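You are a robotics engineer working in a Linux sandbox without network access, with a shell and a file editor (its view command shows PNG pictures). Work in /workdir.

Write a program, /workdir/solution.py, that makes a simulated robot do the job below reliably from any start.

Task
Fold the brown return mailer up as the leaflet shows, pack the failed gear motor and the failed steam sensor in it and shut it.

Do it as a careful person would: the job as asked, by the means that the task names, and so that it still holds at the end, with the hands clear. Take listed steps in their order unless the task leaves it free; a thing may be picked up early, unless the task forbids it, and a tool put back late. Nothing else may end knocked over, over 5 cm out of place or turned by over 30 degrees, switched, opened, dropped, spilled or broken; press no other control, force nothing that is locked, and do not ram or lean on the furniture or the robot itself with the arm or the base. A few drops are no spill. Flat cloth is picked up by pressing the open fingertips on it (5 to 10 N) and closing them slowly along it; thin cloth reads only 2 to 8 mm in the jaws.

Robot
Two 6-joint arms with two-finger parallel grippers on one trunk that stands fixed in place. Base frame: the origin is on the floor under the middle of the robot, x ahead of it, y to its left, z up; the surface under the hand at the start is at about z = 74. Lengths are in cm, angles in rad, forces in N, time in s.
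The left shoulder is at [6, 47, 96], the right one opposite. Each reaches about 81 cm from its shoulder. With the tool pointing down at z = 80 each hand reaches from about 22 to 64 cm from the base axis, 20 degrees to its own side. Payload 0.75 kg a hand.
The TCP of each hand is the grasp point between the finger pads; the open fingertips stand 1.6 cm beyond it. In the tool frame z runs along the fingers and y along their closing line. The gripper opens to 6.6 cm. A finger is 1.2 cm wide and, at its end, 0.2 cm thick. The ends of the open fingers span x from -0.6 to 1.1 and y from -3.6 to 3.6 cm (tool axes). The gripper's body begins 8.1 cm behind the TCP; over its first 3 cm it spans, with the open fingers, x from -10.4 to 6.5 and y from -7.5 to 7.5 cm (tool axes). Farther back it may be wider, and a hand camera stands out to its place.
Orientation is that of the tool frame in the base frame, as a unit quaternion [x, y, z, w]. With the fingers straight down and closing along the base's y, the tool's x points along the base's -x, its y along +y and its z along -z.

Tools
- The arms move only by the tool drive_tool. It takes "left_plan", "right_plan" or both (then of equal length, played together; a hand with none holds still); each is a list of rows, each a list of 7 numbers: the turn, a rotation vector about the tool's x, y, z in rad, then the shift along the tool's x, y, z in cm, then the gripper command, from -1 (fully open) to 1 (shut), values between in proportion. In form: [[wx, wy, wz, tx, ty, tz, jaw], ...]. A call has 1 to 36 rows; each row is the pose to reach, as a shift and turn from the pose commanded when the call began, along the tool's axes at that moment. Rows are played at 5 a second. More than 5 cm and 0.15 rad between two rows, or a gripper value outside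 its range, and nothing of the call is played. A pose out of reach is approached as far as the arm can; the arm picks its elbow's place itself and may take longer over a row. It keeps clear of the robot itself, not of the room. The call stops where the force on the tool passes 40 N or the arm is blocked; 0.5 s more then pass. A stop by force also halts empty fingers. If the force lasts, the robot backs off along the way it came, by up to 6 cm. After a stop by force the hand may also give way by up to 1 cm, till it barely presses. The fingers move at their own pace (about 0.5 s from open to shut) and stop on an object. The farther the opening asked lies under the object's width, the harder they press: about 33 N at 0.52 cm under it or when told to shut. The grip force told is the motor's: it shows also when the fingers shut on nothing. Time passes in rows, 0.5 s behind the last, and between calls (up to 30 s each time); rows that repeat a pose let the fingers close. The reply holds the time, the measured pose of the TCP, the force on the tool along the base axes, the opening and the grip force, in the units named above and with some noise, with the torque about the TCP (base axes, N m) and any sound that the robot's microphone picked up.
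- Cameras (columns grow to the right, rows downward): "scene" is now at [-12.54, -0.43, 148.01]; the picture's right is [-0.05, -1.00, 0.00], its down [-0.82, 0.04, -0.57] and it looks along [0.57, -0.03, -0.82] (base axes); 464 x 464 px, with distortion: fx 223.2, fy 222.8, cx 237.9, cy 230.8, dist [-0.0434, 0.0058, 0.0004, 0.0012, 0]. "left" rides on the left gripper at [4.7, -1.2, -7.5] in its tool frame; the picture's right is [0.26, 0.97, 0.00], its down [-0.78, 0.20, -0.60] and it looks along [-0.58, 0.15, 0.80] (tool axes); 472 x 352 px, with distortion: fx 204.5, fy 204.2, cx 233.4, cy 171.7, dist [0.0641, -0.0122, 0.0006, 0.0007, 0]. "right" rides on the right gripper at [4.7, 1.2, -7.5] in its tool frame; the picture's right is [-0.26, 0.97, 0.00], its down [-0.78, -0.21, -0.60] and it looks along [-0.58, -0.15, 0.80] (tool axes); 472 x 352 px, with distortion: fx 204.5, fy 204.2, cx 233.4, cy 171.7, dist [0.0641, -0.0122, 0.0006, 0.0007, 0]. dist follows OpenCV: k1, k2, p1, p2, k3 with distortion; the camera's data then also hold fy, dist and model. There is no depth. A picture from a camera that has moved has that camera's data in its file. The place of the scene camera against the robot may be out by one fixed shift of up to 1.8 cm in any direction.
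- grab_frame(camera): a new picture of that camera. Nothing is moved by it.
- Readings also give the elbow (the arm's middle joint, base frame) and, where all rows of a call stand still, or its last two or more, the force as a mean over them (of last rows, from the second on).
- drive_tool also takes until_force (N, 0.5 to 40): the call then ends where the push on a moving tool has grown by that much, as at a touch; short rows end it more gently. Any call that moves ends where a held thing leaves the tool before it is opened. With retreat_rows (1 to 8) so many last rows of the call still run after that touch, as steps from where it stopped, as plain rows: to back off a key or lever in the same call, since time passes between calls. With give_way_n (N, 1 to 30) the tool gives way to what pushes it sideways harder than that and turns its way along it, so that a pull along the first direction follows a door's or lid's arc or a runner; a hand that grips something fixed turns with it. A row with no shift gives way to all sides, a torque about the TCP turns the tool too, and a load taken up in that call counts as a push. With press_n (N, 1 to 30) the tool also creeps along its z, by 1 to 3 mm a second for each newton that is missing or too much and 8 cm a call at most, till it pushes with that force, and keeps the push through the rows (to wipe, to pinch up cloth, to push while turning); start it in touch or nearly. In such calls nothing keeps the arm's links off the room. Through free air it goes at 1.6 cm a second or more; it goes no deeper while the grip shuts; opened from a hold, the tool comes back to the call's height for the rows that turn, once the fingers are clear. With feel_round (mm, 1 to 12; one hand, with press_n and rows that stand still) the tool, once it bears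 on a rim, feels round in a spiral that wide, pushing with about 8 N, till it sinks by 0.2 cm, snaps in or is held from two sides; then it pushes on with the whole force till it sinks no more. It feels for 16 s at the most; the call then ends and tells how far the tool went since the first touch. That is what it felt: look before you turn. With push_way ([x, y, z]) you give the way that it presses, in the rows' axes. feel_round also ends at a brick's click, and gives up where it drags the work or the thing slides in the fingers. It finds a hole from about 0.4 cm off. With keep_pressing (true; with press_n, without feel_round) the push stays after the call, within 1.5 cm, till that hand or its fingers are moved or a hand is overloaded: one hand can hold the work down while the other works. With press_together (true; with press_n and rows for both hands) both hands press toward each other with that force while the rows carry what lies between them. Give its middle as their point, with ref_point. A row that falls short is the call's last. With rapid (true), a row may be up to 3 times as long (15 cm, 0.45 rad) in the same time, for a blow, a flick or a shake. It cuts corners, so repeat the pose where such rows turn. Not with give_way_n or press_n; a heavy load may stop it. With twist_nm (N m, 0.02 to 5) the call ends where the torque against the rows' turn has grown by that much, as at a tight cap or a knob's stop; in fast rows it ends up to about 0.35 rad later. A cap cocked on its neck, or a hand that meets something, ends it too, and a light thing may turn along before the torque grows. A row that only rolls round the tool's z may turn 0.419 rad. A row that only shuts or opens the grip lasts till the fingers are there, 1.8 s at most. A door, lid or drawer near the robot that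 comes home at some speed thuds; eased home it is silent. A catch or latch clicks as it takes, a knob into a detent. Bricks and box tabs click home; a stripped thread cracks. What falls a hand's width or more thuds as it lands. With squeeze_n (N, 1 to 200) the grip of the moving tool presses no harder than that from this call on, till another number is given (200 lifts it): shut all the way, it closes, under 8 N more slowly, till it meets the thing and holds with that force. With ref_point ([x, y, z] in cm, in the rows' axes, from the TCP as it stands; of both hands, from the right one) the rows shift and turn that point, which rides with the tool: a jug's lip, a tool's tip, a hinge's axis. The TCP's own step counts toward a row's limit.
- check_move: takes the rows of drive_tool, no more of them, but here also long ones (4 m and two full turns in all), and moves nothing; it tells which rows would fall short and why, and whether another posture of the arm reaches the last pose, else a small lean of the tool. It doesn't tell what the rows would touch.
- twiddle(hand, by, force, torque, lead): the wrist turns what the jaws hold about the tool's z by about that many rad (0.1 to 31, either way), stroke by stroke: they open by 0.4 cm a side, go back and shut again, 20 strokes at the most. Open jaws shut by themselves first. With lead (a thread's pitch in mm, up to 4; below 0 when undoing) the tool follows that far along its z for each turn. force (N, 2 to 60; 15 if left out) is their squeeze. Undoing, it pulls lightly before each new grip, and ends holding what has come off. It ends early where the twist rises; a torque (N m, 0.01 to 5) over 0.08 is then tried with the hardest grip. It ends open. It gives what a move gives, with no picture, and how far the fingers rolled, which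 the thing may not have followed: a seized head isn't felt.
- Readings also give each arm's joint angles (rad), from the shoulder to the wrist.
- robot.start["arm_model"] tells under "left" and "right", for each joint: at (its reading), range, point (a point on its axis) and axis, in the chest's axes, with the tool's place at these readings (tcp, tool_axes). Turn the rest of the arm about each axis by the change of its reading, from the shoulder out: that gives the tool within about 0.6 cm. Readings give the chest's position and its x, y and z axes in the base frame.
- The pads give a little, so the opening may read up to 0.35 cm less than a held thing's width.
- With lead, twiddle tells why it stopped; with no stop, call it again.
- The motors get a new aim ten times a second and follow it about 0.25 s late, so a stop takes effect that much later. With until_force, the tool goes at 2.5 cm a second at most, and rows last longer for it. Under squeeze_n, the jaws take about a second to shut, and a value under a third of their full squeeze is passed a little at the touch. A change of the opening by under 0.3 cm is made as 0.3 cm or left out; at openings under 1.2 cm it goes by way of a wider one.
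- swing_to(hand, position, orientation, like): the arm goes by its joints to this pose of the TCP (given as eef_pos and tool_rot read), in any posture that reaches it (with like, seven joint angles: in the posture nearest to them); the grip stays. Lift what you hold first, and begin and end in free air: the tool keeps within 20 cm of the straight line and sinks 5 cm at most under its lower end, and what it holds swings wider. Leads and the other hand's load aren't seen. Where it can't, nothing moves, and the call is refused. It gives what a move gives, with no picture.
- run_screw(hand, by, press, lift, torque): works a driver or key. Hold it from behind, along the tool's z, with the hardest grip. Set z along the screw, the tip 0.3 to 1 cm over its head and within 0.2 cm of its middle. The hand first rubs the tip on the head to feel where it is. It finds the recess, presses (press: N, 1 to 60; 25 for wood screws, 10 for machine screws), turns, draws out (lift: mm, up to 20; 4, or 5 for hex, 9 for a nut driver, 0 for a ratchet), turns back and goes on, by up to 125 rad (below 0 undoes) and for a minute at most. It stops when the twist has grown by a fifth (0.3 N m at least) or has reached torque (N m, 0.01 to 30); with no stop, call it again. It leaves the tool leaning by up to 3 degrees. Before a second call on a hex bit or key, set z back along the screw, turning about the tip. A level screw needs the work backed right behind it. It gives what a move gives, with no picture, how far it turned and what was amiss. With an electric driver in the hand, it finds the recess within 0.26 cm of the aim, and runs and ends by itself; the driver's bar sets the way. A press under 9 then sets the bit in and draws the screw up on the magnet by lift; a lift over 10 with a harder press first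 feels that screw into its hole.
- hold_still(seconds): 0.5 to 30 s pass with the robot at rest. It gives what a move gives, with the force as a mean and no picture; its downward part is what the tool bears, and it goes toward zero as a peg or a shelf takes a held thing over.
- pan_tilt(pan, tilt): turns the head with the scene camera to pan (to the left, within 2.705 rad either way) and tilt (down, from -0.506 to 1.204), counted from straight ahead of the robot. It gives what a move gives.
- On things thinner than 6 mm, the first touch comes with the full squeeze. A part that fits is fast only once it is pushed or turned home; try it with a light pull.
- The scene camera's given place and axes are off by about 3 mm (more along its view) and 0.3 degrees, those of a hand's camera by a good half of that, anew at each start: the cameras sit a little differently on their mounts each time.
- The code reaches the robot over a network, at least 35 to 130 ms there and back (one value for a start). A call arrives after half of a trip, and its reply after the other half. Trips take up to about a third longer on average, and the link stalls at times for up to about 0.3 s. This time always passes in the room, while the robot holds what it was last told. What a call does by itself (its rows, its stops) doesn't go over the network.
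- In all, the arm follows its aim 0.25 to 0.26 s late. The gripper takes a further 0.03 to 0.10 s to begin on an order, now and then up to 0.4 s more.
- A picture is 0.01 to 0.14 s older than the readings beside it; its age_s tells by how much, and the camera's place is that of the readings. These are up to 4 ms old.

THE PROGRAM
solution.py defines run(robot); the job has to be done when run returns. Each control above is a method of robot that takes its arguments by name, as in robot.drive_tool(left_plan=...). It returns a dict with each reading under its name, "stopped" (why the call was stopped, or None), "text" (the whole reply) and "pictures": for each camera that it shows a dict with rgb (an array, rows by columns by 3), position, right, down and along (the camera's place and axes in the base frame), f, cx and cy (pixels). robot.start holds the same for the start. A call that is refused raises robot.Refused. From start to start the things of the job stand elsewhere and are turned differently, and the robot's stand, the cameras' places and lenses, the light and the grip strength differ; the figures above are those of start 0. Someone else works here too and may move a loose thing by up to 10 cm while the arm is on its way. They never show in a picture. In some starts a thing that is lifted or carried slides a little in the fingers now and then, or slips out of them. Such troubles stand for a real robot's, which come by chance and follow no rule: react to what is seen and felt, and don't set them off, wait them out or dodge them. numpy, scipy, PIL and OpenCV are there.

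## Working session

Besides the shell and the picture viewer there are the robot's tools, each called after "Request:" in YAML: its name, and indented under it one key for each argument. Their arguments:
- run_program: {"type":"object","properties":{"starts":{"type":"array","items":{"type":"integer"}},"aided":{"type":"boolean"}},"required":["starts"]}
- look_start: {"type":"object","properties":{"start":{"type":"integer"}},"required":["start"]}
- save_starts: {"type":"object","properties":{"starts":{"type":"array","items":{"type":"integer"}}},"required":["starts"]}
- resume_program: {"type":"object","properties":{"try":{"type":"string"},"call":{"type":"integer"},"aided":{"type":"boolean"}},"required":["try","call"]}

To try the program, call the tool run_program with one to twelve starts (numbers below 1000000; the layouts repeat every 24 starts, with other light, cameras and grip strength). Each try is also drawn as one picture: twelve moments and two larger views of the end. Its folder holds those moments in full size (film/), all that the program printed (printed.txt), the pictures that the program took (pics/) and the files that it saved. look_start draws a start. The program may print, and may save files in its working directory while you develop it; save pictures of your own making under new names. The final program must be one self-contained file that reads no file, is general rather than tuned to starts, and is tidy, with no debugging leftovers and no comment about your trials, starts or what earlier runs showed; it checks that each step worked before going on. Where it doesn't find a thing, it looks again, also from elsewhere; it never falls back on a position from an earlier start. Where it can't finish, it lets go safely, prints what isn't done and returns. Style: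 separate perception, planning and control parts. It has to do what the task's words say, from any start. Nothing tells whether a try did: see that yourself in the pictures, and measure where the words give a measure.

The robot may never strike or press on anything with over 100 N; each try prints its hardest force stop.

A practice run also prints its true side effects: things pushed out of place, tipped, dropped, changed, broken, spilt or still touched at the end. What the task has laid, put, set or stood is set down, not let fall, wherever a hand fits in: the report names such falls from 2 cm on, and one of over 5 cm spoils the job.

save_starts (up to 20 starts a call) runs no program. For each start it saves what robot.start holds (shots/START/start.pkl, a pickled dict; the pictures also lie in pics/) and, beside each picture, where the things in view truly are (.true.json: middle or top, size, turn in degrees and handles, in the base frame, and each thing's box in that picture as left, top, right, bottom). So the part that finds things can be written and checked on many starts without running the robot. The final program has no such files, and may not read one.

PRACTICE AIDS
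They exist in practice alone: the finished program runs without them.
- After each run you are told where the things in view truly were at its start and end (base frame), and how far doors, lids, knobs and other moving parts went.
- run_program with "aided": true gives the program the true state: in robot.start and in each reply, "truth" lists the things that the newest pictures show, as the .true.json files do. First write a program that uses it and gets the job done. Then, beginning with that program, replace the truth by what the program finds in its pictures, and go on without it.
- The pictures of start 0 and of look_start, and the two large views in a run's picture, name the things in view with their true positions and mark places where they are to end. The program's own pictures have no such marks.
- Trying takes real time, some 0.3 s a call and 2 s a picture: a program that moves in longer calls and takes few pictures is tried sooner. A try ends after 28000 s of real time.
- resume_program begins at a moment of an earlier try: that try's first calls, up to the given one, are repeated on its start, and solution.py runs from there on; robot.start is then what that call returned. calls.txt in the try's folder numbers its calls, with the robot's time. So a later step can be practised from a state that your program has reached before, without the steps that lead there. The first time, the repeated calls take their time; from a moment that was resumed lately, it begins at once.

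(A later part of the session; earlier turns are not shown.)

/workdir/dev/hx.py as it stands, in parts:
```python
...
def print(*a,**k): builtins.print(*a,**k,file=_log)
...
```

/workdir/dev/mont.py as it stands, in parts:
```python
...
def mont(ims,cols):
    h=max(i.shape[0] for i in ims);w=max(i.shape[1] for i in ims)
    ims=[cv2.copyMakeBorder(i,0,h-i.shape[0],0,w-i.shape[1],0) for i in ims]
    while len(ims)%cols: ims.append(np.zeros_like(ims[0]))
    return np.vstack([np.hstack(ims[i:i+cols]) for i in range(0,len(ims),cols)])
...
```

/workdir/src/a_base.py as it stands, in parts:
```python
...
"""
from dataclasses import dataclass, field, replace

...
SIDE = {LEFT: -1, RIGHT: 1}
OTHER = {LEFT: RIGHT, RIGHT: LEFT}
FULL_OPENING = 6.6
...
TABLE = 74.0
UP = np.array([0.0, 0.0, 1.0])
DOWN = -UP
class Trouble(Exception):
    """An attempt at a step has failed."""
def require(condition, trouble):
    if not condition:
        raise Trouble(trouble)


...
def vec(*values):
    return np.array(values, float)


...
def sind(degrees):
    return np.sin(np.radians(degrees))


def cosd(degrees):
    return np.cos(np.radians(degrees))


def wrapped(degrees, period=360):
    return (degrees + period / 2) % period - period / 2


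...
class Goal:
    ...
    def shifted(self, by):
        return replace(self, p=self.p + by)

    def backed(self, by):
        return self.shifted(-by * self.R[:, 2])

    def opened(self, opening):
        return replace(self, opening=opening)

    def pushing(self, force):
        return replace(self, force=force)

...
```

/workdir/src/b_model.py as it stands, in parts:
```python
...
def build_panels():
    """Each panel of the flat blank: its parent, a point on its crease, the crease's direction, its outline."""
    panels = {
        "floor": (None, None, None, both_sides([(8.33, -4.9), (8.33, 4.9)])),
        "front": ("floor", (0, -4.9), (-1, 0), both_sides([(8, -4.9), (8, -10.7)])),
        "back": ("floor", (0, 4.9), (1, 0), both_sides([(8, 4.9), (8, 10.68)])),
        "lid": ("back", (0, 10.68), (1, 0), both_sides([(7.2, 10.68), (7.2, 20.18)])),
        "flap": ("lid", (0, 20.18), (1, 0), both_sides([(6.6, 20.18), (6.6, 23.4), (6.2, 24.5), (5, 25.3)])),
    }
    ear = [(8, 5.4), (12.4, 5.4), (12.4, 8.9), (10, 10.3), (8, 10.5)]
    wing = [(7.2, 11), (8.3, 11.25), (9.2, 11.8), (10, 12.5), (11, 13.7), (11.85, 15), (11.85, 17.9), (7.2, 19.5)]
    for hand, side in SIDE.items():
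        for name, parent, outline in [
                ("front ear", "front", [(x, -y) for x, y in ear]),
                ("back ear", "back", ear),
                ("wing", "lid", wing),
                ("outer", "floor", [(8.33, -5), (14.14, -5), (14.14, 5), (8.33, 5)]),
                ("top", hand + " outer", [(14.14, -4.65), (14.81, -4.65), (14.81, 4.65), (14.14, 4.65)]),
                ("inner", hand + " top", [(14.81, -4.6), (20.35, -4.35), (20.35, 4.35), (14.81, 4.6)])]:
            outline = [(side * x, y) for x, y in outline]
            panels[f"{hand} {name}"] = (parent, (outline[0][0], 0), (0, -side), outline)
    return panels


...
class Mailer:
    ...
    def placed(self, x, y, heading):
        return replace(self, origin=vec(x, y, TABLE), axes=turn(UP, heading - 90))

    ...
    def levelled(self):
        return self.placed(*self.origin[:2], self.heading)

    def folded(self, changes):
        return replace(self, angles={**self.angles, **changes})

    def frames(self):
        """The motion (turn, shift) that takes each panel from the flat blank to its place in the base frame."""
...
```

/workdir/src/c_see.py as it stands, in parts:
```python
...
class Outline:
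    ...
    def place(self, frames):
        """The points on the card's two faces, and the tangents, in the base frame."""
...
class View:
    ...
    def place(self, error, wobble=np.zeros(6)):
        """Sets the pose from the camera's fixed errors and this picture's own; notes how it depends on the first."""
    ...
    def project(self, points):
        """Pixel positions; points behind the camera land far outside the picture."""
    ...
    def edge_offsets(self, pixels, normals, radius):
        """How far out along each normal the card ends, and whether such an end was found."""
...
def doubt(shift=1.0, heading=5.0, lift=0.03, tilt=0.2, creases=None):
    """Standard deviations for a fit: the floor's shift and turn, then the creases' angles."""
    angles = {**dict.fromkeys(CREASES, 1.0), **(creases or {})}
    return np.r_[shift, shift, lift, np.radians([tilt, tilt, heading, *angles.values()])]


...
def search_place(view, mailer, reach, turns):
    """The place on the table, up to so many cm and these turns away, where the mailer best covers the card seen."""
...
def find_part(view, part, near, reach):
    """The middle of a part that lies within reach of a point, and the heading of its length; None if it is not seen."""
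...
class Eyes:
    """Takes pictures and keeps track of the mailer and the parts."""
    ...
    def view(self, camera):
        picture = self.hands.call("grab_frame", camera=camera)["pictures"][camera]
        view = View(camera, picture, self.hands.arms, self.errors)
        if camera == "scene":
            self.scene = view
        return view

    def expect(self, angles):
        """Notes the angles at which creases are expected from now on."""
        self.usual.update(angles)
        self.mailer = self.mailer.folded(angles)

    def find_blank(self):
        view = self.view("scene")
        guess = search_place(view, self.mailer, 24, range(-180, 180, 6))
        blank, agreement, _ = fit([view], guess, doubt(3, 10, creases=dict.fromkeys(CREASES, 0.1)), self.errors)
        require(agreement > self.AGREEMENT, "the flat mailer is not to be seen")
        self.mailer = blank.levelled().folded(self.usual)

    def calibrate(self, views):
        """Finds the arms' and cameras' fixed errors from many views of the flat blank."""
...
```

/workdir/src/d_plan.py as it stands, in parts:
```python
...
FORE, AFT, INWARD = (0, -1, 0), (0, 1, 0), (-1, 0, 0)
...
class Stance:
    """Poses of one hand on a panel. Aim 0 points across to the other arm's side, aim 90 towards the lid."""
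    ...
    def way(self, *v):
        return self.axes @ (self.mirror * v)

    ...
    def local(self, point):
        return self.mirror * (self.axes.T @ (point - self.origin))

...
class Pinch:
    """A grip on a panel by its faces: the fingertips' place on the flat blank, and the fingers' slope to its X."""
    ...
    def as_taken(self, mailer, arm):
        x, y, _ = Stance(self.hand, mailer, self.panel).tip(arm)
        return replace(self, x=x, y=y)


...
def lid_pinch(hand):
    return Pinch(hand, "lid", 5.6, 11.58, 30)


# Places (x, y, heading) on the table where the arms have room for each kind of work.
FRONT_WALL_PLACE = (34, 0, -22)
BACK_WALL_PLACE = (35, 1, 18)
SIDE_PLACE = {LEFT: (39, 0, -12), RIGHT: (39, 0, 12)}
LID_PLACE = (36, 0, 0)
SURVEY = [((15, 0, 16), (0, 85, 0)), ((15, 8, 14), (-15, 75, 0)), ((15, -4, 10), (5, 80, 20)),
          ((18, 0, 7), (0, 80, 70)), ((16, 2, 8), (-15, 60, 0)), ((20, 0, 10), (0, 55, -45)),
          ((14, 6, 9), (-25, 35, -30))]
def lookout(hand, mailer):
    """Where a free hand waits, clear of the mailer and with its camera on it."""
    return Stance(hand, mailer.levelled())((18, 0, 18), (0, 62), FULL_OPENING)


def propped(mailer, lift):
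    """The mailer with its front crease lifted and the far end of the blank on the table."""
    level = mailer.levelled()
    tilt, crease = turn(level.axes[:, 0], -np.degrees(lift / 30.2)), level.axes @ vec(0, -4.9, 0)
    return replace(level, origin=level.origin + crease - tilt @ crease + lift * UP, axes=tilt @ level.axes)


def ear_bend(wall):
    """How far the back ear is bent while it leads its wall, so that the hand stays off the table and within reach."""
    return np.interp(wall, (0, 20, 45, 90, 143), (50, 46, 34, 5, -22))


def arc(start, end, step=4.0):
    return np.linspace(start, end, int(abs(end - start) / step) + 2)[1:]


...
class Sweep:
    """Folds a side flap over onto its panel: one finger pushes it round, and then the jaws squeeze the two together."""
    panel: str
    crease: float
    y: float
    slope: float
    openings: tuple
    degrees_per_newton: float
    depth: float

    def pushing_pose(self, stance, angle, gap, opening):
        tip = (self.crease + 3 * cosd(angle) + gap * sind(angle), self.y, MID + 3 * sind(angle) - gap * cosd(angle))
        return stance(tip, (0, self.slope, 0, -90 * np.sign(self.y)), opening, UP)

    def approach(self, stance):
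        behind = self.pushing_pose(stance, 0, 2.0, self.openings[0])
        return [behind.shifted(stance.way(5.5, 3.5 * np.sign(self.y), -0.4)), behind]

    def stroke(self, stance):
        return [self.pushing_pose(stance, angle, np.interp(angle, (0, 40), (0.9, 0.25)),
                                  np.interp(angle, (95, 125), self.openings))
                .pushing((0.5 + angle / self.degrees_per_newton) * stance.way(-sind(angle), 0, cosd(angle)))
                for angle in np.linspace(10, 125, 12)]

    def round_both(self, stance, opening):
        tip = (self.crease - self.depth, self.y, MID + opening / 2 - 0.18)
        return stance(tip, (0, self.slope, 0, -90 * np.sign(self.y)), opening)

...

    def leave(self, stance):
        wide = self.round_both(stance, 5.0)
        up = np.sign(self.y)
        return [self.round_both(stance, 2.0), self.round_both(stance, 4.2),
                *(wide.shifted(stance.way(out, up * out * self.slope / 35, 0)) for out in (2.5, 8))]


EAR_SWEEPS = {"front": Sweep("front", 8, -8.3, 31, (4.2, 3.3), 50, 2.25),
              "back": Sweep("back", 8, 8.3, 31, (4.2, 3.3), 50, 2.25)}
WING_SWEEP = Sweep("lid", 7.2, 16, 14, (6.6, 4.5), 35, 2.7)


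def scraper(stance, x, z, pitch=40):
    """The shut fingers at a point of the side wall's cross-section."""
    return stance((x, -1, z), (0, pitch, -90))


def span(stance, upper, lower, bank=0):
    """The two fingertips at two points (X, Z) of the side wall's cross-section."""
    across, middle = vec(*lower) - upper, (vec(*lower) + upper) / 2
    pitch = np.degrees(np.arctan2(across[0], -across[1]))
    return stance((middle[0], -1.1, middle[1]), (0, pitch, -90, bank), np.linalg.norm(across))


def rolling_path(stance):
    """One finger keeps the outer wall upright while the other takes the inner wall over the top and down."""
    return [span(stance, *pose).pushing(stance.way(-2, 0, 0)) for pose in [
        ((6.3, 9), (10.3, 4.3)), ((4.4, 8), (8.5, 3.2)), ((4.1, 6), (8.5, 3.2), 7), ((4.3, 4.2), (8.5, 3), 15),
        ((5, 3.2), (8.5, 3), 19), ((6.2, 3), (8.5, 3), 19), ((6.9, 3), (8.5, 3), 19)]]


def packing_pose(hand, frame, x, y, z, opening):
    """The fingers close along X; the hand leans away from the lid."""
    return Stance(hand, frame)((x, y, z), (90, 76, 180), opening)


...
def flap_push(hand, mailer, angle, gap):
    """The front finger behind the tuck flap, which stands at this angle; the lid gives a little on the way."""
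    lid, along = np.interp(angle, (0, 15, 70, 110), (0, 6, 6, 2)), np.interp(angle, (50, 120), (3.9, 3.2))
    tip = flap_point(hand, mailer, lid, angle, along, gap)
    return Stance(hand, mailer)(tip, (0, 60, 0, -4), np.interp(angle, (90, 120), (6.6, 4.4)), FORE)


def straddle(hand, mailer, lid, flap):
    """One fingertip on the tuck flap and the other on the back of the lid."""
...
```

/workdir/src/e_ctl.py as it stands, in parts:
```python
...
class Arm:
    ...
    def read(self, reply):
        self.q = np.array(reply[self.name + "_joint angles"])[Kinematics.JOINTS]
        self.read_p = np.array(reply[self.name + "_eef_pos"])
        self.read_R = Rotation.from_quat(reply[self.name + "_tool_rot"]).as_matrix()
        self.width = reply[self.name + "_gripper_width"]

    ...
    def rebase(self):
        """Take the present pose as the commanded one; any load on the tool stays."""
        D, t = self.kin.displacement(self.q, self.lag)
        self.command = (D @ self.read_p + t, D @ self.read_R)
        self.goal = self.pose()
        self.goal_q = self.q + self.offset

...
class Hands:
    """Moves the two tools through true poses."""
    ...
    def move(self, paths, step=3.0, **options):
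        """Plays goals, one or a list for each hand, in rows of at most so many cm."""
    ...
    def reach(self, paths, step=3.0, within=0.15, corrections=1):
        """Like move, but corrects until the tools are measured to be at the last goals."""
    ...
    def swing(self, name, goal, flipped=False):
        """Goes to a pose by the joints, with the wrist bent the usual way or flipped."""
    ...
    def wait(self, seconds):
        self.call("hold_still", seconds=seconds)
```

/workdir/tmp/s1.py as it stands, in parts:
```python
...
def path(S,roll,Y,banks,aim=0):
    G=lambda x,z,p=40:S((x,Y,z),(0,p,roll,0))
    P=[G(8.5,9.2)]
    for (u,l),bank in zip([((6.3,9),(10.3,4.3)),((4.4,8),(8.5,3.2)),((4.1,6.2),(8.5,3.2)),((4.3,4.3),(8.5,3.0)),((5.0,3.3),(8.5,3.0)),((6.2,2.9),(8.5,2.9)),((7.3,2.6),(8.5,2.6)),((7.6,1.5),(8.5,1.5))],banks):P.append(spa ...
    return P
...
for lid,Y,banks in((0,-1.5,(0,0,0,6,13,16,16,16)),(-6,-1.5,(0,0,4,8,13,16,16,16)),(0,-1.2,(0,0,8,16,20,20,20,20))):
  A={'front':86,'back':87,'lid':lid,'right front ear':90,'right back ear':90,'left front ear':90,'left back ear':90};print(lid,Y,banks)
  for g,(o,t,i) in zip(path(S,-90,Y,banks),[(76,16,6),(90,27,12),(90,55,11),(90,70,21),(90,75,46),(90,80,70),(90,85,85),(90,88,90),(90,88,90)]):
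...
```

```bash
cd /workdir/src
python - <<'E'
s=open('d_plan.py').read()
a=s.index('    def leave(self, stance):');b=s.index('def scraper')
s=s[:a]+'''    def leave(self, stance):
        return [self.round_both(stance, opening).shifted(stance.way(out, up * np.sign(self.y), -0.3))
                for opening, out, up in self.way_out]


OVER_THE_EAR = ((2, 0, 0), (4.5, 0, 0), (5.3, 2.5, 3.2), (5.3, 8, 5))
EAR_SWEEPS = {"front": Sweep("front", 8, -8.3, 31, (4.2, 3.3), 50, 2.25, OVER_THE_EAR),
              "back": Sweep("back", 8, 8.3, 31, (4.2, 3.3), 50, 2.25, OVER_THE_EAR)}
WING_SWEEP = Sweep("lid", 7.2, 16, 14, (6.6, 4.5), 35, 2.7, ((3, 0, 0), (5.5, 1.5, 0), (6, 7, 2)))


'''+s[b:]
s=s.replace('''    depth: float

''','''    depth: float
    way_out: tuple

''')
open('d_plan.py','w').write(s)
E
cat > f_job.py <<'E'
from e_ctl import *  #dev


# ---------------------------------------------------------------------------------------------------------------------
# The job
# ---------------------------------------------------------------------------------------------------------------------

def trials(**ranges):
    """Sets of crease angles to try, each with one crease varied."""
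    return [{name: angle} for name, angles in ranges.items() for angle in angles]


class Bench:
    """What all steps share: the hands, the eyes, and the one hand that may be holding the mailer."""

    def __init__(self, robot):
        self.hands = Hands(robot)
        self.eyes = Eyes(self.hands)
        self.pinch = None
        self.rest = None

    @property
    def mailer(self):
        return self.eyes.mailer

    def free_hands(self):
        return [hand for hand in SIDE if not (self.pinch and self.pinch.hand == hand)]

    def look(self, cameras=None, **options):
        return self.eyes.look(self.free_hands() if cameras is None else cameras, **options)

    def park(self, *hands):
        self.hands.move({hand: lookout(hand, self.mailer) for hand in hands or self.free_hands()}, step=4)

    def require_card(self, hand, layers=1):
        width = self.hands[hand].width
        require(abs(width + 0.08 - layers * CARD) < 0.16, f"the {hand} jaws hold {width} cm instead of the card")

    def close_on(self, pinch, goal):
        self.hands.move({pinch.hand: [goal.opened(0)] * 2})
        self.require_card(pinch.hand)

    def take(self, pinch):
        """Gets hold of the mailer by a panel that stands up."""
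        if self.pinch and (self.pinch.hand, self.pinch.panel) == (pinch.hand, pinch.panel):
            return
        self.release()
        goal = pinch.goal(self.look(), 3.5)
        self.hands.reach({pinch.hand: [goal.backed(12), goal.backed(7.5)]}, within=0.4)
        self.hands.reach({pinch.hand: goal}, step=2, within=0.2)
        self.close_on(pinch, goal)
        self.pinch, self.rest = pinch, goal.opened(0)

    def carry(self, place, angles, bearing=12):
        """Takes the held mailer to a place, sets the held panel's angle, and bears down on it."""
        hand, here = self.pinch.hand, self.mailer
        there = here.placed(*place).folded(angles)
        if np.linalg.norm(there.origin - here.origin) < 1 and abs(there.heading - here.heading) < 3:
            there = here.levelled().folded(angles)
        else:
            self.hands.move({hand: self.rest.shifted(0.6 * UP)})
            self.hands.move({hand: self.pinch.goal(there).shifted(0.6 * UP), OTHER[hand]: lookout(OTHER[hand], there)},
                            step=1.5)
        self.rest, self.eyes.mailer = self.pinch.goal(there), there
        self.hands.reach({hand: self.rest})
        self.bear(bearing)

    def bear(self, newtons):
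        self.hands.move({self.pinch.hand: self.rest.pushing(newtons * DOWN)})
        self.require_card(self.pinch.hand, 2 if self.pinch is WING_PINCH else 1)

    def release(self):
        """Lets go of the mailer where it stands on the table."""
        if not self.pinch:
            return
        pinch, self.pinch = self.pinch, None
        if pinch is WING_PINCH:
            self.hands.move({pinch.hand: self.rest})
            self.hands.move({pinch.hand: WING_SWEEP.leave(Stance(pinch.hand, self.mailer, "lid"))}, step=1.5)
            self.park(pinch.hand)
        else:
            self.hands.reach({pinch.hand: self.rest}, corrections=0)
            self.withdraw(pinch.hand, 3.0)

    def withdraw(self, hand, opening):
        """Opens the jaws, draws the hand back along its fingers, and takes it to its lookout."""
        arm = self.hands[hand]
        arm.rebase()
        loose = arm.pose().opened(opening)
        self.hands.move({hand: [loose, loose]}, squeeze_n=200)
        back = loose.backed(8).shifted(UP)
        stance = Stance(hand, self.mailer.levelled())
        x, _, z = stance.local(back.tip)
        self.hands.move({hand: [back, back.shifted(stance.way(max(0, 17 - x), 0, max(0, 13 - z)))]})
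        if arm.q[4] < 0:
            self.hands.swing(hand, lookout(hand, self.mailer))
        self.park(hand)


class Job(Bench):
    """The steps of the leaflet."""

    def survey(self):
        """Finds the blank and calibrates the arms and the cameras on it."""
        hands, eyes = self.hands, self.eyes
        aside = {hand: hands[hand].pose() for hand in SIDE}
        hands.move({hand: replace(pose, p=vec(38, -30 * SIDE[hand], max(pose.p[2], TABLE + 22)))
                    for hand, pose in aside.items()}, step=4)
        eyes.find_blank()
        blank, views = self.mailer, [eyes.scene]
        centred = blank.placed(*np.clip(blank.origin[:2], (35, -8), (42, 8)), 0)
        for tip, pose in SURVEY:
            hands.move({hand: Stance(hand, centred)(tip, pose, FULL_OPENING) for hand in SIDE}, step=4)
            views += [eyes.view(hand) for hand in SIDE]
        self.park()
        eyes.find_blank()
        require(np.linalg.norm(self.mailer.origin - blank.origin) < 0.3
                and abs(self.mailer.heading - blank.heading) < 1, "the mailer was moved during the survey")
        eyes.calibrate(views + [eyes.scene])

    def lift_front_edge(self, hand):
        """Clamps the front wall between a fingertip at its edge and one on the floor panel, and rocks it up."""
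        hands, arm = self.hands, self.hands[hand]

        def pose(tilt, z=0.35, opening=FULL_OPENING):
            return stance((2.8, -4.4, z), (0, 88, 0, -tilt), opening, AFT)

        def press(*path, **options):
            hands.press(hand, DOWN, 16, path=path, keep_pressing=True, **options)

        stance = Stance(hand, self.mailer.levelled())
        hands.move({hand: [pose(-2, 12), pose(-2, 4)]})
        stance = Stance(hand, self.look(SIDE).levelled())
        hands.reach({hand: [pose(-2, 4), pose(-2, 1.15)]}, within=0.12, corrections=2)
        hands.move({hand: pose(-2, 0.4)}, step=0.3)
        press(*[pose(0)] * 7)
        for _ in range(3):
            uneven = 0.23 - stance.tip(arm, AFT)[2] + stance.tip(arm, FORE)[2]
            if abs(uneven) < 0.03:
                break
            press(pose(0), *[pose(-np.degrees(uneven / FULL_OPENING))] * 2)
        press(pose(0), pose(0).opened(0), squeeze_n=10)
        width = arm.width
        press(*[pose(tilt, opening=width).opened(0) for tilt in np.linspace(0, 14, 5)])
        if arm.width > width - 0.4:
            press(*[pose(tilt, opening=width).opened(0) for tilt in np.linspace(14, 30, 4)])
        arm.rebase()
        loose = arm.pose().opened(FULL_OPENING)
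        rise = abs(loose.R[2, 1]) * (FULL_OPENING - arm.width) / 2
        hands.move({hand: [loose.shifted((0.5 + rise) * UP), loose.shifted((3 + rise) * UP).backed(1)]}, step=1,
                   squeeze_n=200)
        self.park(hand)

    def scoop_front_wall(self, pinch):
        """With the floor panel held down, one finger slides under the front wall and up along it to a pinch."""
        hands, hand, other = self.hands, pinch.hand, OTHER[pinch.hand]
        stance, beside = Stance(hand, self.mailer.levelled()), Stance(other, self.mailer.levelled())

        def scoop(y, z):
            return stance((pinch.x, y, z), (0, pinch.slope, 0, 4), FULL_OPENING, FORE)

        def thumb(x, z):
            return beside((x, 2.4, z), (-10, 55))

        hands.move({hand: [scoop(-11.4, 12), scoop(-11.4, 4)], other: thumb(8, 9)})
        hands.reach({other: thumb(3, 1.65)}, within=0.3)
        hands.move({other: thumb(3, 0.9)}, step=0.3)
        hands.press(other, DOWN, 20, rows=6, keep_pressing=True)
        hands.reach({hand: scoop(-11.2, 1.0)})
        hands.move({hand: scoop(-11.1, 0.45)}, step=0.4)
        hands.press(hand, stance.way(*AFT), 3.5, rows=7)
        for _ in range(6):
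            height = stance.tip(hands[hand], FORE)[2]
            if height > 3.9:
                break
            hands.press(hand, stance.way(*AFT), 3.5, shift=min(2.2, 4.9 - height) * UP)
        upright = self.mailer.levelled().folded({"front": 85})
        narrowing = stance((pinch.x, -6.2, 4.2), (0, pinch.slope), 2.5, FORE).pushing(stance.way(*AFT))
        hands.move({hand: [narrowing, pinch.goal(upright, 1.0), pinch.goal(upright)]}, step=0.5)
        hands[other].rebase()
        hands.move({other: [hands[other].pose().shifted(UP), thumb(9, 9), lookout(other, upright)]})
        self.require_card(hand)
        self.eyes.expect({"front": 85})
        self.pinch = pinch.as_taken(upright, hands[hand])
        self.rest = self.pinch.goal(upright)

    def overfold(self, shape, start, newtons):
        """Takes the held wall far over and keeps it there, so that it springs back to upright."""
        hand = self.pinch.hand
        self.hands.move({hand: [self.pinch.goal(shape(a)).pushing(newtons * DOWN) for a in arc(start, OVERFOLD)]})
        self.require_card(hand)
        self.hands.wait(15)
        self.hands.move({hand: [self.pinch.goal(shape(a)).pushing(newtons * (a - 85) / 60 * DOWN)
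                                for a in arc(OVERFOLD, 85)]})
        self.rest, self.eyes.mailer = self.pinch.goal(shape(85)), shape(85)
        self.require_card(hand)

    def fold_front_wall(self):
        unknown = trials(front=range(0, 100, 6))
        if self.look(unknown=unknown).angles["front"] < 8:
            self.lift_front_edge(RIGHT)
            require(self.look(unknown=unknown).angles["front"] >= 8, "the front wall's edge did not come up")
        self.eyes.expect({"front": self.mailer.angles["front"]})
        if self.mailer.angles["front"] < 55:
            self.scoop_front_wall(FIRST_PINCH)
        else:
            self.take(replace(FIRST_PINCH, y=-9.3))
        self.carry(FRONT_WALL_PLACE, {"front": 82}, bearing=4)
        self.pinch = replace(self.pinch, x=self.pinch.as_taken(self.look(), self.hands[RIGHT]).x)
        level = self.mailer.levelled()
        self.overfold(lambda angle: level.folded({"front": angle}), 82, 8)
        self.eyes.expect({"front": 85})

    def fold_back_wall(self):
        """The right hand props the blank up, so that the left one gets at the back wall's ear and leads it round."""
        hands, ear = self.hands, Pinch(LEFT, "left back ear", 8.5, 8.5, 28)

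        def shape(base, lift, angle, front=85):
            return propped(base, lift).folded({"front": front, "back": angle, ear.panel: ear_bend(angle)})

        self.take(replace(FIRST_PINCH, y=-9.3))
        prop, start = self.pinch, self.eyes.usual["back"]
        lift, base = np.interp(start, (5, 40), (4.8, 0)), self.mailer.placed(*BACK_WALL_PLACE)
        hands.move({RIGHT: self.rest.shifted(UP)})
        self.rest = prop.goal(shape(base, 0, start))
        hands.move({RIGHT: prop.goal(shape(base, 1.5, start, 82)), LEFT: lookout(LEFT, base)}, step=1.5)
        hands.reach({RIGHT: prop.goal(shape(base, lift, start, 74))}, within=0.2)
        self.require_card(RIGHT)
        self.eyes.mailer = propped(base, lift)
        seen = self.look(aloft=True, unknown=trials(front=[74]))
        outward = Stance(LEFT, seen.levelled()).way(1, 0, 0)
        goal = ear.goal(seen.folded({ear.panel: ear_bend(start)}), 5.0)
        hands.swing(LEFT, goal.shifted(8 * outward + 7 * UP), flipped=True)
        hands.reach({LEFT: goal.shifted(4 * outward + 2 * UP).opened(FULL_OPENING).backed(3)}, within=0.4)
        seen = self.look(aloft=True, unknown=trials(front=[74]))
        goal = ear.goal(seen.folded({ear.panel: ear_bend(start)}), 5.0)
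        hands.reach({LEFT: [goal.shifted(6.5 * outward + 1.5 * UP), goal.shifted(6.5 * outward + 0.3 * UP), goal]},
                    step=1.5, within=0.2)
        self.close_on(ear, goal)

        base, prop, raised = seen.levelled(), prop.as_taken(seen, hands[RIGHT]), max(start, 45)
        shapes = [shape(base, lift * left, np.interp(share, (0, 1), (start, raised)), 80)
                  for left, share in ((0.62, 1 / 3), (0.25, 2 / 3), (0, 1))]
        hands.move({LEFT: map(ear.goal, shapes), RIGHT: map(prop.goal, shapes)}, step=0.7)
        self.require_card(LEFT)
        raised = max(raised, 60)
        self.rest, self.eyes.mailer = prop.goal(shapes[-1]), shape(base, 0, raised)
        hands.move({LEFT: ear.goal(self.mailer).pushing(2 * DOWN)})
        self.release()
        self.pinch, self.rest = ear, ear.goal(self.mailer)
        self.overfold(lambda angle: shape(base, 0, angle), raised, 4)
        self.eyes.expect({"back": 85})
        self.release()
        self.check_walls()

    def check_walls(self):
        seen = self.look(unknown=trials(back=range(0, 100, 8)))
        self.eyes.expect({wall: seen.angles[wall] for wall in ("front", "back")})
        require(seen.angles["back"] > 76, "the back wall does not stay up")

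    def sweep(self, hand, sweep):
        stance = Stance(hand, self.look(), sweep.panel)
        self.hands.reach({hand: sweep.approach(stance)}, within=0.25)
        self.hands.move({hand: sweep.stroke(stance) + sweep.squeeze(stance)}, step=0.7)
        self.require_card(hand, 2)
        return stance

    def fold_ear(self, hand, wall):
        self.take((front_pinch if wall == "front" else lid_pinch)(OTHER[hand]))
        self.carry(SIDE_PLACE[hand], {wall: 84})
        stance = self.sweep(hand, EAR_SWEEPS[wall])
        self.hands.move({hand: EAR_SWEEPS[wall].leave(stance)}, step=1.2)
        self.eyes.expect({f"{hand} {wall} ear": 88})
        self.park(hand)

    def raise_side_wall(self, hand):
        """The mailer is lifted so that the shut fingers get under its side; they then push the side upright."""
        hands, holder, stance = self.hands, self.pinch.hand, Stance(hand, self.mailer.levelled())
        hands.move({hand: scraper(stance, 23, 12, 46)})
        hands.move({hand: scraper(stance, 23, 6, 46), holder: self.rest.shifted(3.5 * UP)})
        hands.reach({hand: scraper(stance, 22, 1.4, 46), holder: self.rest.shifted(3.5 * UP)}, within=0.25)
        self.require_card(holder)
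        hands.move({hand: scraper(stance, 19, 1.3, 46)}, step=0.5)
        hands.move({hand: scraper(stance, 18.3, 2.6, 42), holder: self.rest}, step=0.5)
        self.bear(10)
        hands.move({hand: [scraper(stance, *point) for point in ((17.2, 4.5), (14.8, 7.2), (11.8, 8.8), (8.5, 9.2))]},
                   step=1)
        outer = hand + " outer"
        require(self.look([], unknown=[{outer: angle} for angle in (0, 40, 85)]).angles[outer] > 65,
                f"the {hand} side wall did not come up")

    def work(self, hand, path, **options):
        """A move of jaws that are not meant to keep hold of anything; it goes on if something slides out of them."""
        for _ in range(3):
            try:
                return self.hands.move({hand: path}, **options)
            except Stopped as stop:
                require("left the tool" in str(stop), str(stop))
                self.bear(10)
        raise Trouble("the side wall keeps sliding out of the fingers")

    def seat_tab(self, hand, stance):
        """Squeezes the doubled wall and draws it down until its tab clicks into the floor."""
        shut, clicks = span(stance, (7.55, 3), (8.45, 3), 19).opened(0), self.hands.clicks
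        along = shut.R[:, 2]
        for squeeze in (24, 200, 200):
            self.work(hand, [shut] * 3, squeeze_n=squeeze)
            for depth in (0.5, 1.0, 1.4):
                if self.hands.clicks == clicks and self.hands[hand].width < 1.2:
                    self.work(hand, shut.shifted(depth * along).pushing(20 * along), step=0.15)
            if self.hands.clicks > clicks:
                return
            self.work(hand, [self.hands[hand].goal.opened(1.8).pushing(0 * UP)] * 2 + [shut.opened(1.8)])

    def roll_side_wall(self, hand):
        creases = [f"{hand} {name}" for name in ("outer", "top", "inner")]
        states = [dict(zip(creases, angles)) for angles in ((0, 0, 0), (20, 0, 0), (40, 5, 5), (50, 30, 10),
                                                            (55, 55, 50), (90, 80, 99))]
        self.take(lid_pinch(OTHER[hand]))
        self.carry(SIDE_PLACE[hand], {"back": 85})
        seen = self.look(unknown=states)
        self.eyes.expect({name: seen.angles[name] for name in creases})
        if seen.angles[creases[1]] + seen.angles[creases[2]] < 60:
            self.raise_side_wall(hand)
        else:
            stance = Stance(hand, seen.levelled())
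            self.hands.move({hand: [span(stance, (17, 12), (21, 7)), span(stance, (11.5, 9.5), (15.5, 4.4))]})
        stance = Stance(hand, self.mailer.levelled())
        for goal in rolling_path(stance):
            self.work(hand, goal, step=0.5)
        self.seat_tab(hand, stance)
        self.withdraw(hand, 2.2)
        seen = self.look(unknown=states)
        self.eyes.expect({name: seen.angles[name] for name in creases})
        require(seen.angles[creases[0]] > 80, f"the {hand} side wall is not locked")
        self.eyes.expect({**states[-1], f"{hand} front ear": 90, f"{hand} back ear": 90})

    def set_for_packing(self):
        self.eyes.expect({"front": 89, "back": 89})
        self.take(lid_pinch(RIGHT))
        self.carry(LID_PLACE, {"back": 89}, bearing=0)
        self.release()

    def locate(self, part):
        found = find_part(self.eyes.view("scene"), part, vec(43, -26 * SIDE[part.hand]), 32)
        require(found, f"the {part.name} is not to be seen")
        return found

    def pick(self, part):
        """Takes a part from the table; returns the pose from which the hand set out."""
        hands, hand = self.hands, part.hand
        middle, heading = self.locate(part)

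        def pose(z, opening=FULL_OPENING):
            square = self.mailer.heading
            frame = self.mailer.placed(*middle[:2], square + wrapped(heading - square, 180) * part.blue)
            return packing_pose(hand, frame, 0, 0, z, opening)

        hands.swing(hand, pose(14))
        for height in (9, 4.5, 4.5, 4.5):
            hands.reach({hand: pose(height)}, within=0.2)
            found, before = find_part(self.eyes.view(hand), part, middle, 12), middle
            middle, heading = found or self.locate(part)
            if found and height < 5 and np.linalg.norm(middle - before) < 0.6:
                break
        hands.reach({hand: [pose(3), pose(0.55)]}, step=1.5)
        hands.move({hand: [pose(0.55, 0)] * 2})
        self.require_part(part)
        return pose(3, 0)

    def require_part(self, part):
        require(abs(self.hands[part.hand].width + 0.13 - part.width) < 0.5, f"the {part.name} is not in the jaws")

    def pack(self, part):
        hands, hand = self.hands, part.hand
        self.release()
        lifted = self.pick(part)

        def pose(x, z, opening=0.0):
            return packing_pose(hand, self.mailer.levelled(), x, 0.1, z, opening)

        hands.move({hand: [lifted, pose(20, 3.5), pose(16, 8.5)]}, step=2)
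        self.look([OTHER[hand]])
        hands.reach({hand: pose(part.place, 8.5)}, step=2, within=0.2)
        self.require_part(part)
        hands.reach({hand: pose(part.place, 2.0)}, step=1.5)
        hands.move({hand: pose(part.place, 0.8)}, step=0.4)
        self.require_part(part)
        loose = part.width + 0.6
        hands.move({hand: [pose(part.place, 0.85, loose)] * 2})
        hands.move({hand: [pose(part.place, 10, loose), pose(22, 14, FULL_OPENING)]})
        hands.swing(hand, lookout(hand, self.mailer))

    def hold_by_wing(self):
        """Folds the right wing and keeps it squeezed against the lid."""
        if self.pinch is WING_PINCH:
            return
        if self.eyes.usual["left wing"] == 0:
            self.take(lid_pinch(LEFT))
            self.carry(LID_PLACE, {"back": 89}, bearing=8)
        stance = self.sweep(RIGHT, WING_SWEEP)
        self.eyes.expect({"right wing": 172})
        rest = WING_SWEEP.squeeze(stance)[-1]
        self.hands.move({RIGHT: rest.pushing(8 * DOWN)})
        self.release()
        self.pinch, self.rest = WING_PINCH, rest

    def fold_wings(self):
        self.hold_by_wing()
        stance = self.sweep(LEFT, WING_SWEEP)
        self.hands.wait(2)
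        self.hands.move({LEFT: WING_SWEEP.leave(stance)}, step=1.5)
        self.eyes.expect({"left wing": 92})
        self.park(LEFT)

    def shut_lid(self):
        """Folds the tuck flap, and keeps it folded while the lid comes down until the flap is behind the front wall."""
        hands, hand = self.hands, LEFT
        self.hold_by_wing()
        box = self.look().levelled()
        stance = Stance(hand, box)
        behind = flap_push(hand, box, 0, 2.0)
        hands.reach({hand: [behind.shifted(stance.way(10, 1, 6)), behind.shifted(stance.way(0, 1, 4)), behind]},
                    within=0.3)
        angles = np.linspace(10, 120, 12)
        hands.move({hand: [flap_push(hand, box, angle, np.interp(angle, (0, 40), (0.7, 0.2)))
                           .pushing((1.5 + angle / 25) * stance.way(0, -cosd(angle), -sind(angle))) for angle in angles],
                    RIGHT: [self.rest.pushing(stance.way(0, np.interp(angle, (0, 20, 60, 100, 120), (0, 3, 4, 0, -2)), -8))
                            for angle in angles]}, step=0.7)
        hands.move({hand: [straddle(hand, box, 3, 122)] * 2, RIGHT: self.rest.pushing(4 * DOWN)}, step=0.5)
        self.eyes.expect({"flap": 118})
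        self.release()
        self.eyes.expect({"right wing": 105})
        box = self.look([RIGHT], unknown=trials(lid=[4])).levelled()
        stance = Stance(hand, box)
        for lid, flap in ((15, 122), (30, 122), (45, 122), (57, 120), (65, 116), (72, 110)):
            self.work(hand, straddle(hand, box, lid, flap).pushing(4 * DOWN), step=0.5)
        _, y, z = stance.tip(hands[hand], AFT)
        hands[hand].rebase()
        hands.move({hand: stance((0, y, z), (0, 60, 0, 20), FULL_OPENING, AFT)}, step=0.5)
        hands.move({hand: stance((0, y, 5.7), (0, 60, 0, 5), FULL_OPENING, AFT)}, step=0.2)
        hands.move({hand: stance((0, y, 10), (0, 60, 0, 5), FULL_OPENING, AFT)}, step=0.7)
        self.park()
        self.eyes.expect({"lid": 90, "flap": 90, "right wing": 100})
        seen = self.look(unknown=trials(lid=range(30, 95, 6)))
        require(seen.angles["lid"] > 86, "the lid does not stay shut")

    def recover(self):
        """Brings both hands back to their lookouts after a failed attempt."""
        for hand in self.free_hands():
            self.withdraw(hand, min(max(self.hands[hand].width + 1, 3), FULL_OPENING))
        self.release()

    def steps(self):
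        return [("find the mailer", self.survey),
                ("fold the front wall up", self.fold_front_wall),
                ("fold the back wall up", self.fold_back_wall),
                *[(f"fold the {hand} {wall} ear in", partial(self.fold_ear, hand, wall))
                  for hand in (LEFT, RIGHT) for wall in ("front", "back")],
                *[(f"roll the {hand} side wall in", partial(self.roll_side_wall, hand)) for hand in (RIGHT, LEFT)],
                ("set the box straight", self.set_for_packing),
                *[(f"pack the {part.name}", partial(self.pack, part)) for part in PARTS],
                ("fold the wings", self.fold_wings),
                ("shut the lid", self.shut_lid)]

    def attempt(self, name, step):
        for _ in range(ATTEMPTS):
            try:
                step()
                return True
            except Trouble as trouble:
                print(f"Could not {name}: {trouble}.")
            try:
                self.recover()
            except Trouble as trouble:
                print(f"Could not draw back: {trouble}.")
        return False


def run(robot):
    job = Job(robot)
    steps = job.steps()
    while steps and job.attempt(*steps[0]):
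        steps.pop(0)
    print("Not done: " + "; ".join(name for name, _ in steps) + "." if steps else "The mailer is packed and shut.")
E
sed -i 's/^from dataclasses import dataclass, field, replace/from dataclasses import dataclass, field, replace\nfrom functools import partial/' a_base.py
python - <<'E'
s=open('/workdir/src/d_plan.py').read()
s=s.replace('''# Places (x, y''','''FIRST_PINCH = Pinch(RIGHT, "front", 2.8, -8.7, 78)
WING_PINCH = Pinch(RIGHT, "right wing", 9.9, 16, 14)
OVERFOLD = 144
ATTEMPTS = 4

# Places (x, y''')
open('/workdir/src/d_plan.py','w').write(s)
E
cat > /workdir/dev/t1.py <<'E'
import sys;sys.path.insert(0,'/workdir/src')
from f_job import *
import pickle,json,glob,time
np.set_printoptions(precision=2,suppress=True,linewidth=200)
class Rb:
    class Refused(Exception):pass
    def __init__(s,st):s.start=st
    def grab_frame(s,camera):return dict(s.start,text='')
for n in range(24):
    st=pickle.load(open(f'/workdir/shots/{n}/start.pkl','rb'))
    th={x['name']:x for f in glob.glob(f'/workdir/shots/{n}/pics/*scene*.true.json') for x in json.load(open(f))['things']}
    j=Job(Rb(st));t=time.time();j.eyes.find_blank();m=th['brown return mailer'];e=j.mailer.origin-m['centre'];o=f"{n} {time.time()-t:.1f}s {e[:2]} {j.mailer.heading-90-m['yaw']:.1f}"
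    for p in PARTS:
        try:
            c,hd=j.locate(p);T=th['failed '+p.name];o+=f" | {(c-T['centre']-e)[:2]}"+(f" {wrapped(hd-T['yaw'],180):.0f}" if p.blue else '')
        except Trouble as x:o+=' | '+str(x)
    print(o)
E
python /workdir/dev/t1.py
```

```text
0 0.3s [ 0.08 -0.2 ] 0.4 | [0.91 0.76] | [0.24 0.06] 7
1 0.3s [0.26 0.1 ] 0.1 | [0.51 1.08] | [ 0.11 -0.07] -14
2 0.3s [0.64 0.07] -0.3 | [0.87 0.67] | [0.13 0.12] -7
3 0.3s [ 0.41 -0.24] 0.5 | [0.64 1.52] | [ 0.14 -0.35] -5
4 0.3s [-0.06  0.03] 0.3 | [0.73 0.92] | [0.29 0.13] 6
5 0.3s [ 0.12 -0.32] 0.8 | [0.43 0.55] | [ 0.1  -0.11] -7
6 0.3s [0.93 0.4 ] 0.1 | the gear motor is not to be seen | [0.23 0.08] -9
7 0.3s [0.82 0.43] 0.5 | [0.21 0.62] | the steam sensor is not to be seenTraceback (most recent call last):
  File "/workdir/dev/t1.py", line 12, in <module>
    j=Job(Rb(st));t=time.time();j.eyes.find_blank();m=th['brown return mailer'];e=j.mailer.origin-m['centre'];o=f"{n} {time.time()-t:.1f}s {e[:2]} {j.mailer.heading-90-m['yaw']:.1f}"
                                ~~~~~~~~~~~~~~~~~^^
  File "/workdir/src/c_see.py", line 316, in find_blank
    require(agreement > self.AGREEMENT, "the flat mailer is not to be seen")
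    ~~~~~~~^^^^^^^^^^^^^^^^^^^^^^^^^^^^^^^^^^^^^^^^^^^^^^^^^^^^^^^^^^^^^^^^^
  File "/workdir/src/a_base.py", line 29, in require
    raise Trouble(trouble)
a_base.Trouble: the flat mailer is not to be seen
```

```bash
cat > /workdir/dev/viz.py <<'E'
import sys;sys.path.insert(0,'/workdir/src');sys.path.insert(0,'/workdir/dev')
from f_job import *
from mont import mont
import pickle,json,glob,time
np.set_printoptions(precision=2,suppress=True,linewidth=200)
def draw(view,rgb,mailer,tag='',crop=True,mode=0):
    z=3 if view.camera=='scene' else 1
    im=(255*(rgb[...,::-1]/255.)**0.8).astype(np.uint8)
    if mode: im=np.uint8(np.dstack([127+127*view.card]*3))
    im=cv2.resize(im,None,fx=z,fy=z,interpolation=cv2.INTER_CUBIC)
    cl=cv2.resize(np.uint8(view.clear),None,fx=z,fy=z,interpolation=0)
    cv2.drawContours(im,cv2.findContours(1-cl,cv2.RETR_LIST,cv2.CHAIN_APPROX_NONE)[0],-1,(255,128,0),1)
    faces,tang=OUTLINE.place(mailer.frames());i,P,u,n=view.rim(faces,tang)
    if len(i):
        off,ok=view.edge_offsets(u,n,3)
        for a,o,k in zip(u,off,ok):
            cv2.circle(im,tuple(np.round((a*z+(z-1)/2)*8).astype(int).tolist()),8,(0,255,0) if k and abs(o)<1.2 else (0,255,255) if k else (0,0,255),-1,shift=3)
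    if view.camera=='scene' and crop:
        c=view.project(mailer.origin+(3,0,6))*z;im=cv2.getRectSubPix(im,(472,352),(float(c[0]),float(c[1])))
    elif view.camera!='scene': im=im[::-1,::-1].copy()
    cv2.putText(im,tag,(4,16),0,0.5,(0,255,255),2);return im
class Rb:
    class Refused(Exception):pass
    def __init__(s,st):s.start=st
    def grab_frame(s,camera):return dict(s.start,text='')
E
cat > /workdir/tmp/t2.py <<'E'
import sys;sys.path.insert(0,'/workdir/dev')
from viz import *
ims=[]
for n in (6,7,8):
    st=pickle.load(open(f'/workdir/shots/{n}/start.pkl','rb'));j=Job(Rb(st));v=j.eyes.view('scene')
    g=search_place(v,j.mailer,24,range(-180,180,6));m,a,_=fit([v],g,doubt(3,10),j.eyes.errors);print(g.origin,g.heading,m.origin,a)
    ims+=[draw(v,st['pictures']['scene']['rgb'],m,f'{n}',mode=k) for k in(0,1)]+[draw(j.eyes.view('right'),st['pictures']['right']['rgb'],m)]
cv2.imwrite('/workdir/tmp/a.png',mont(ims,3))
E
python /workdir/tmp/t2.py
```

```text
[35.97  1.38 74.  ] 18.0 [36.12  1.71 74.01] 0.7327188940092166
[36.77 -0.93 74.  ] -30.0 [36.82 -0.6  74.01] 0.8298755186721992
[38.86 -1.05 74.  ] -24.0 [38.81 -0.87 74.01] 0.6696035242290749
```

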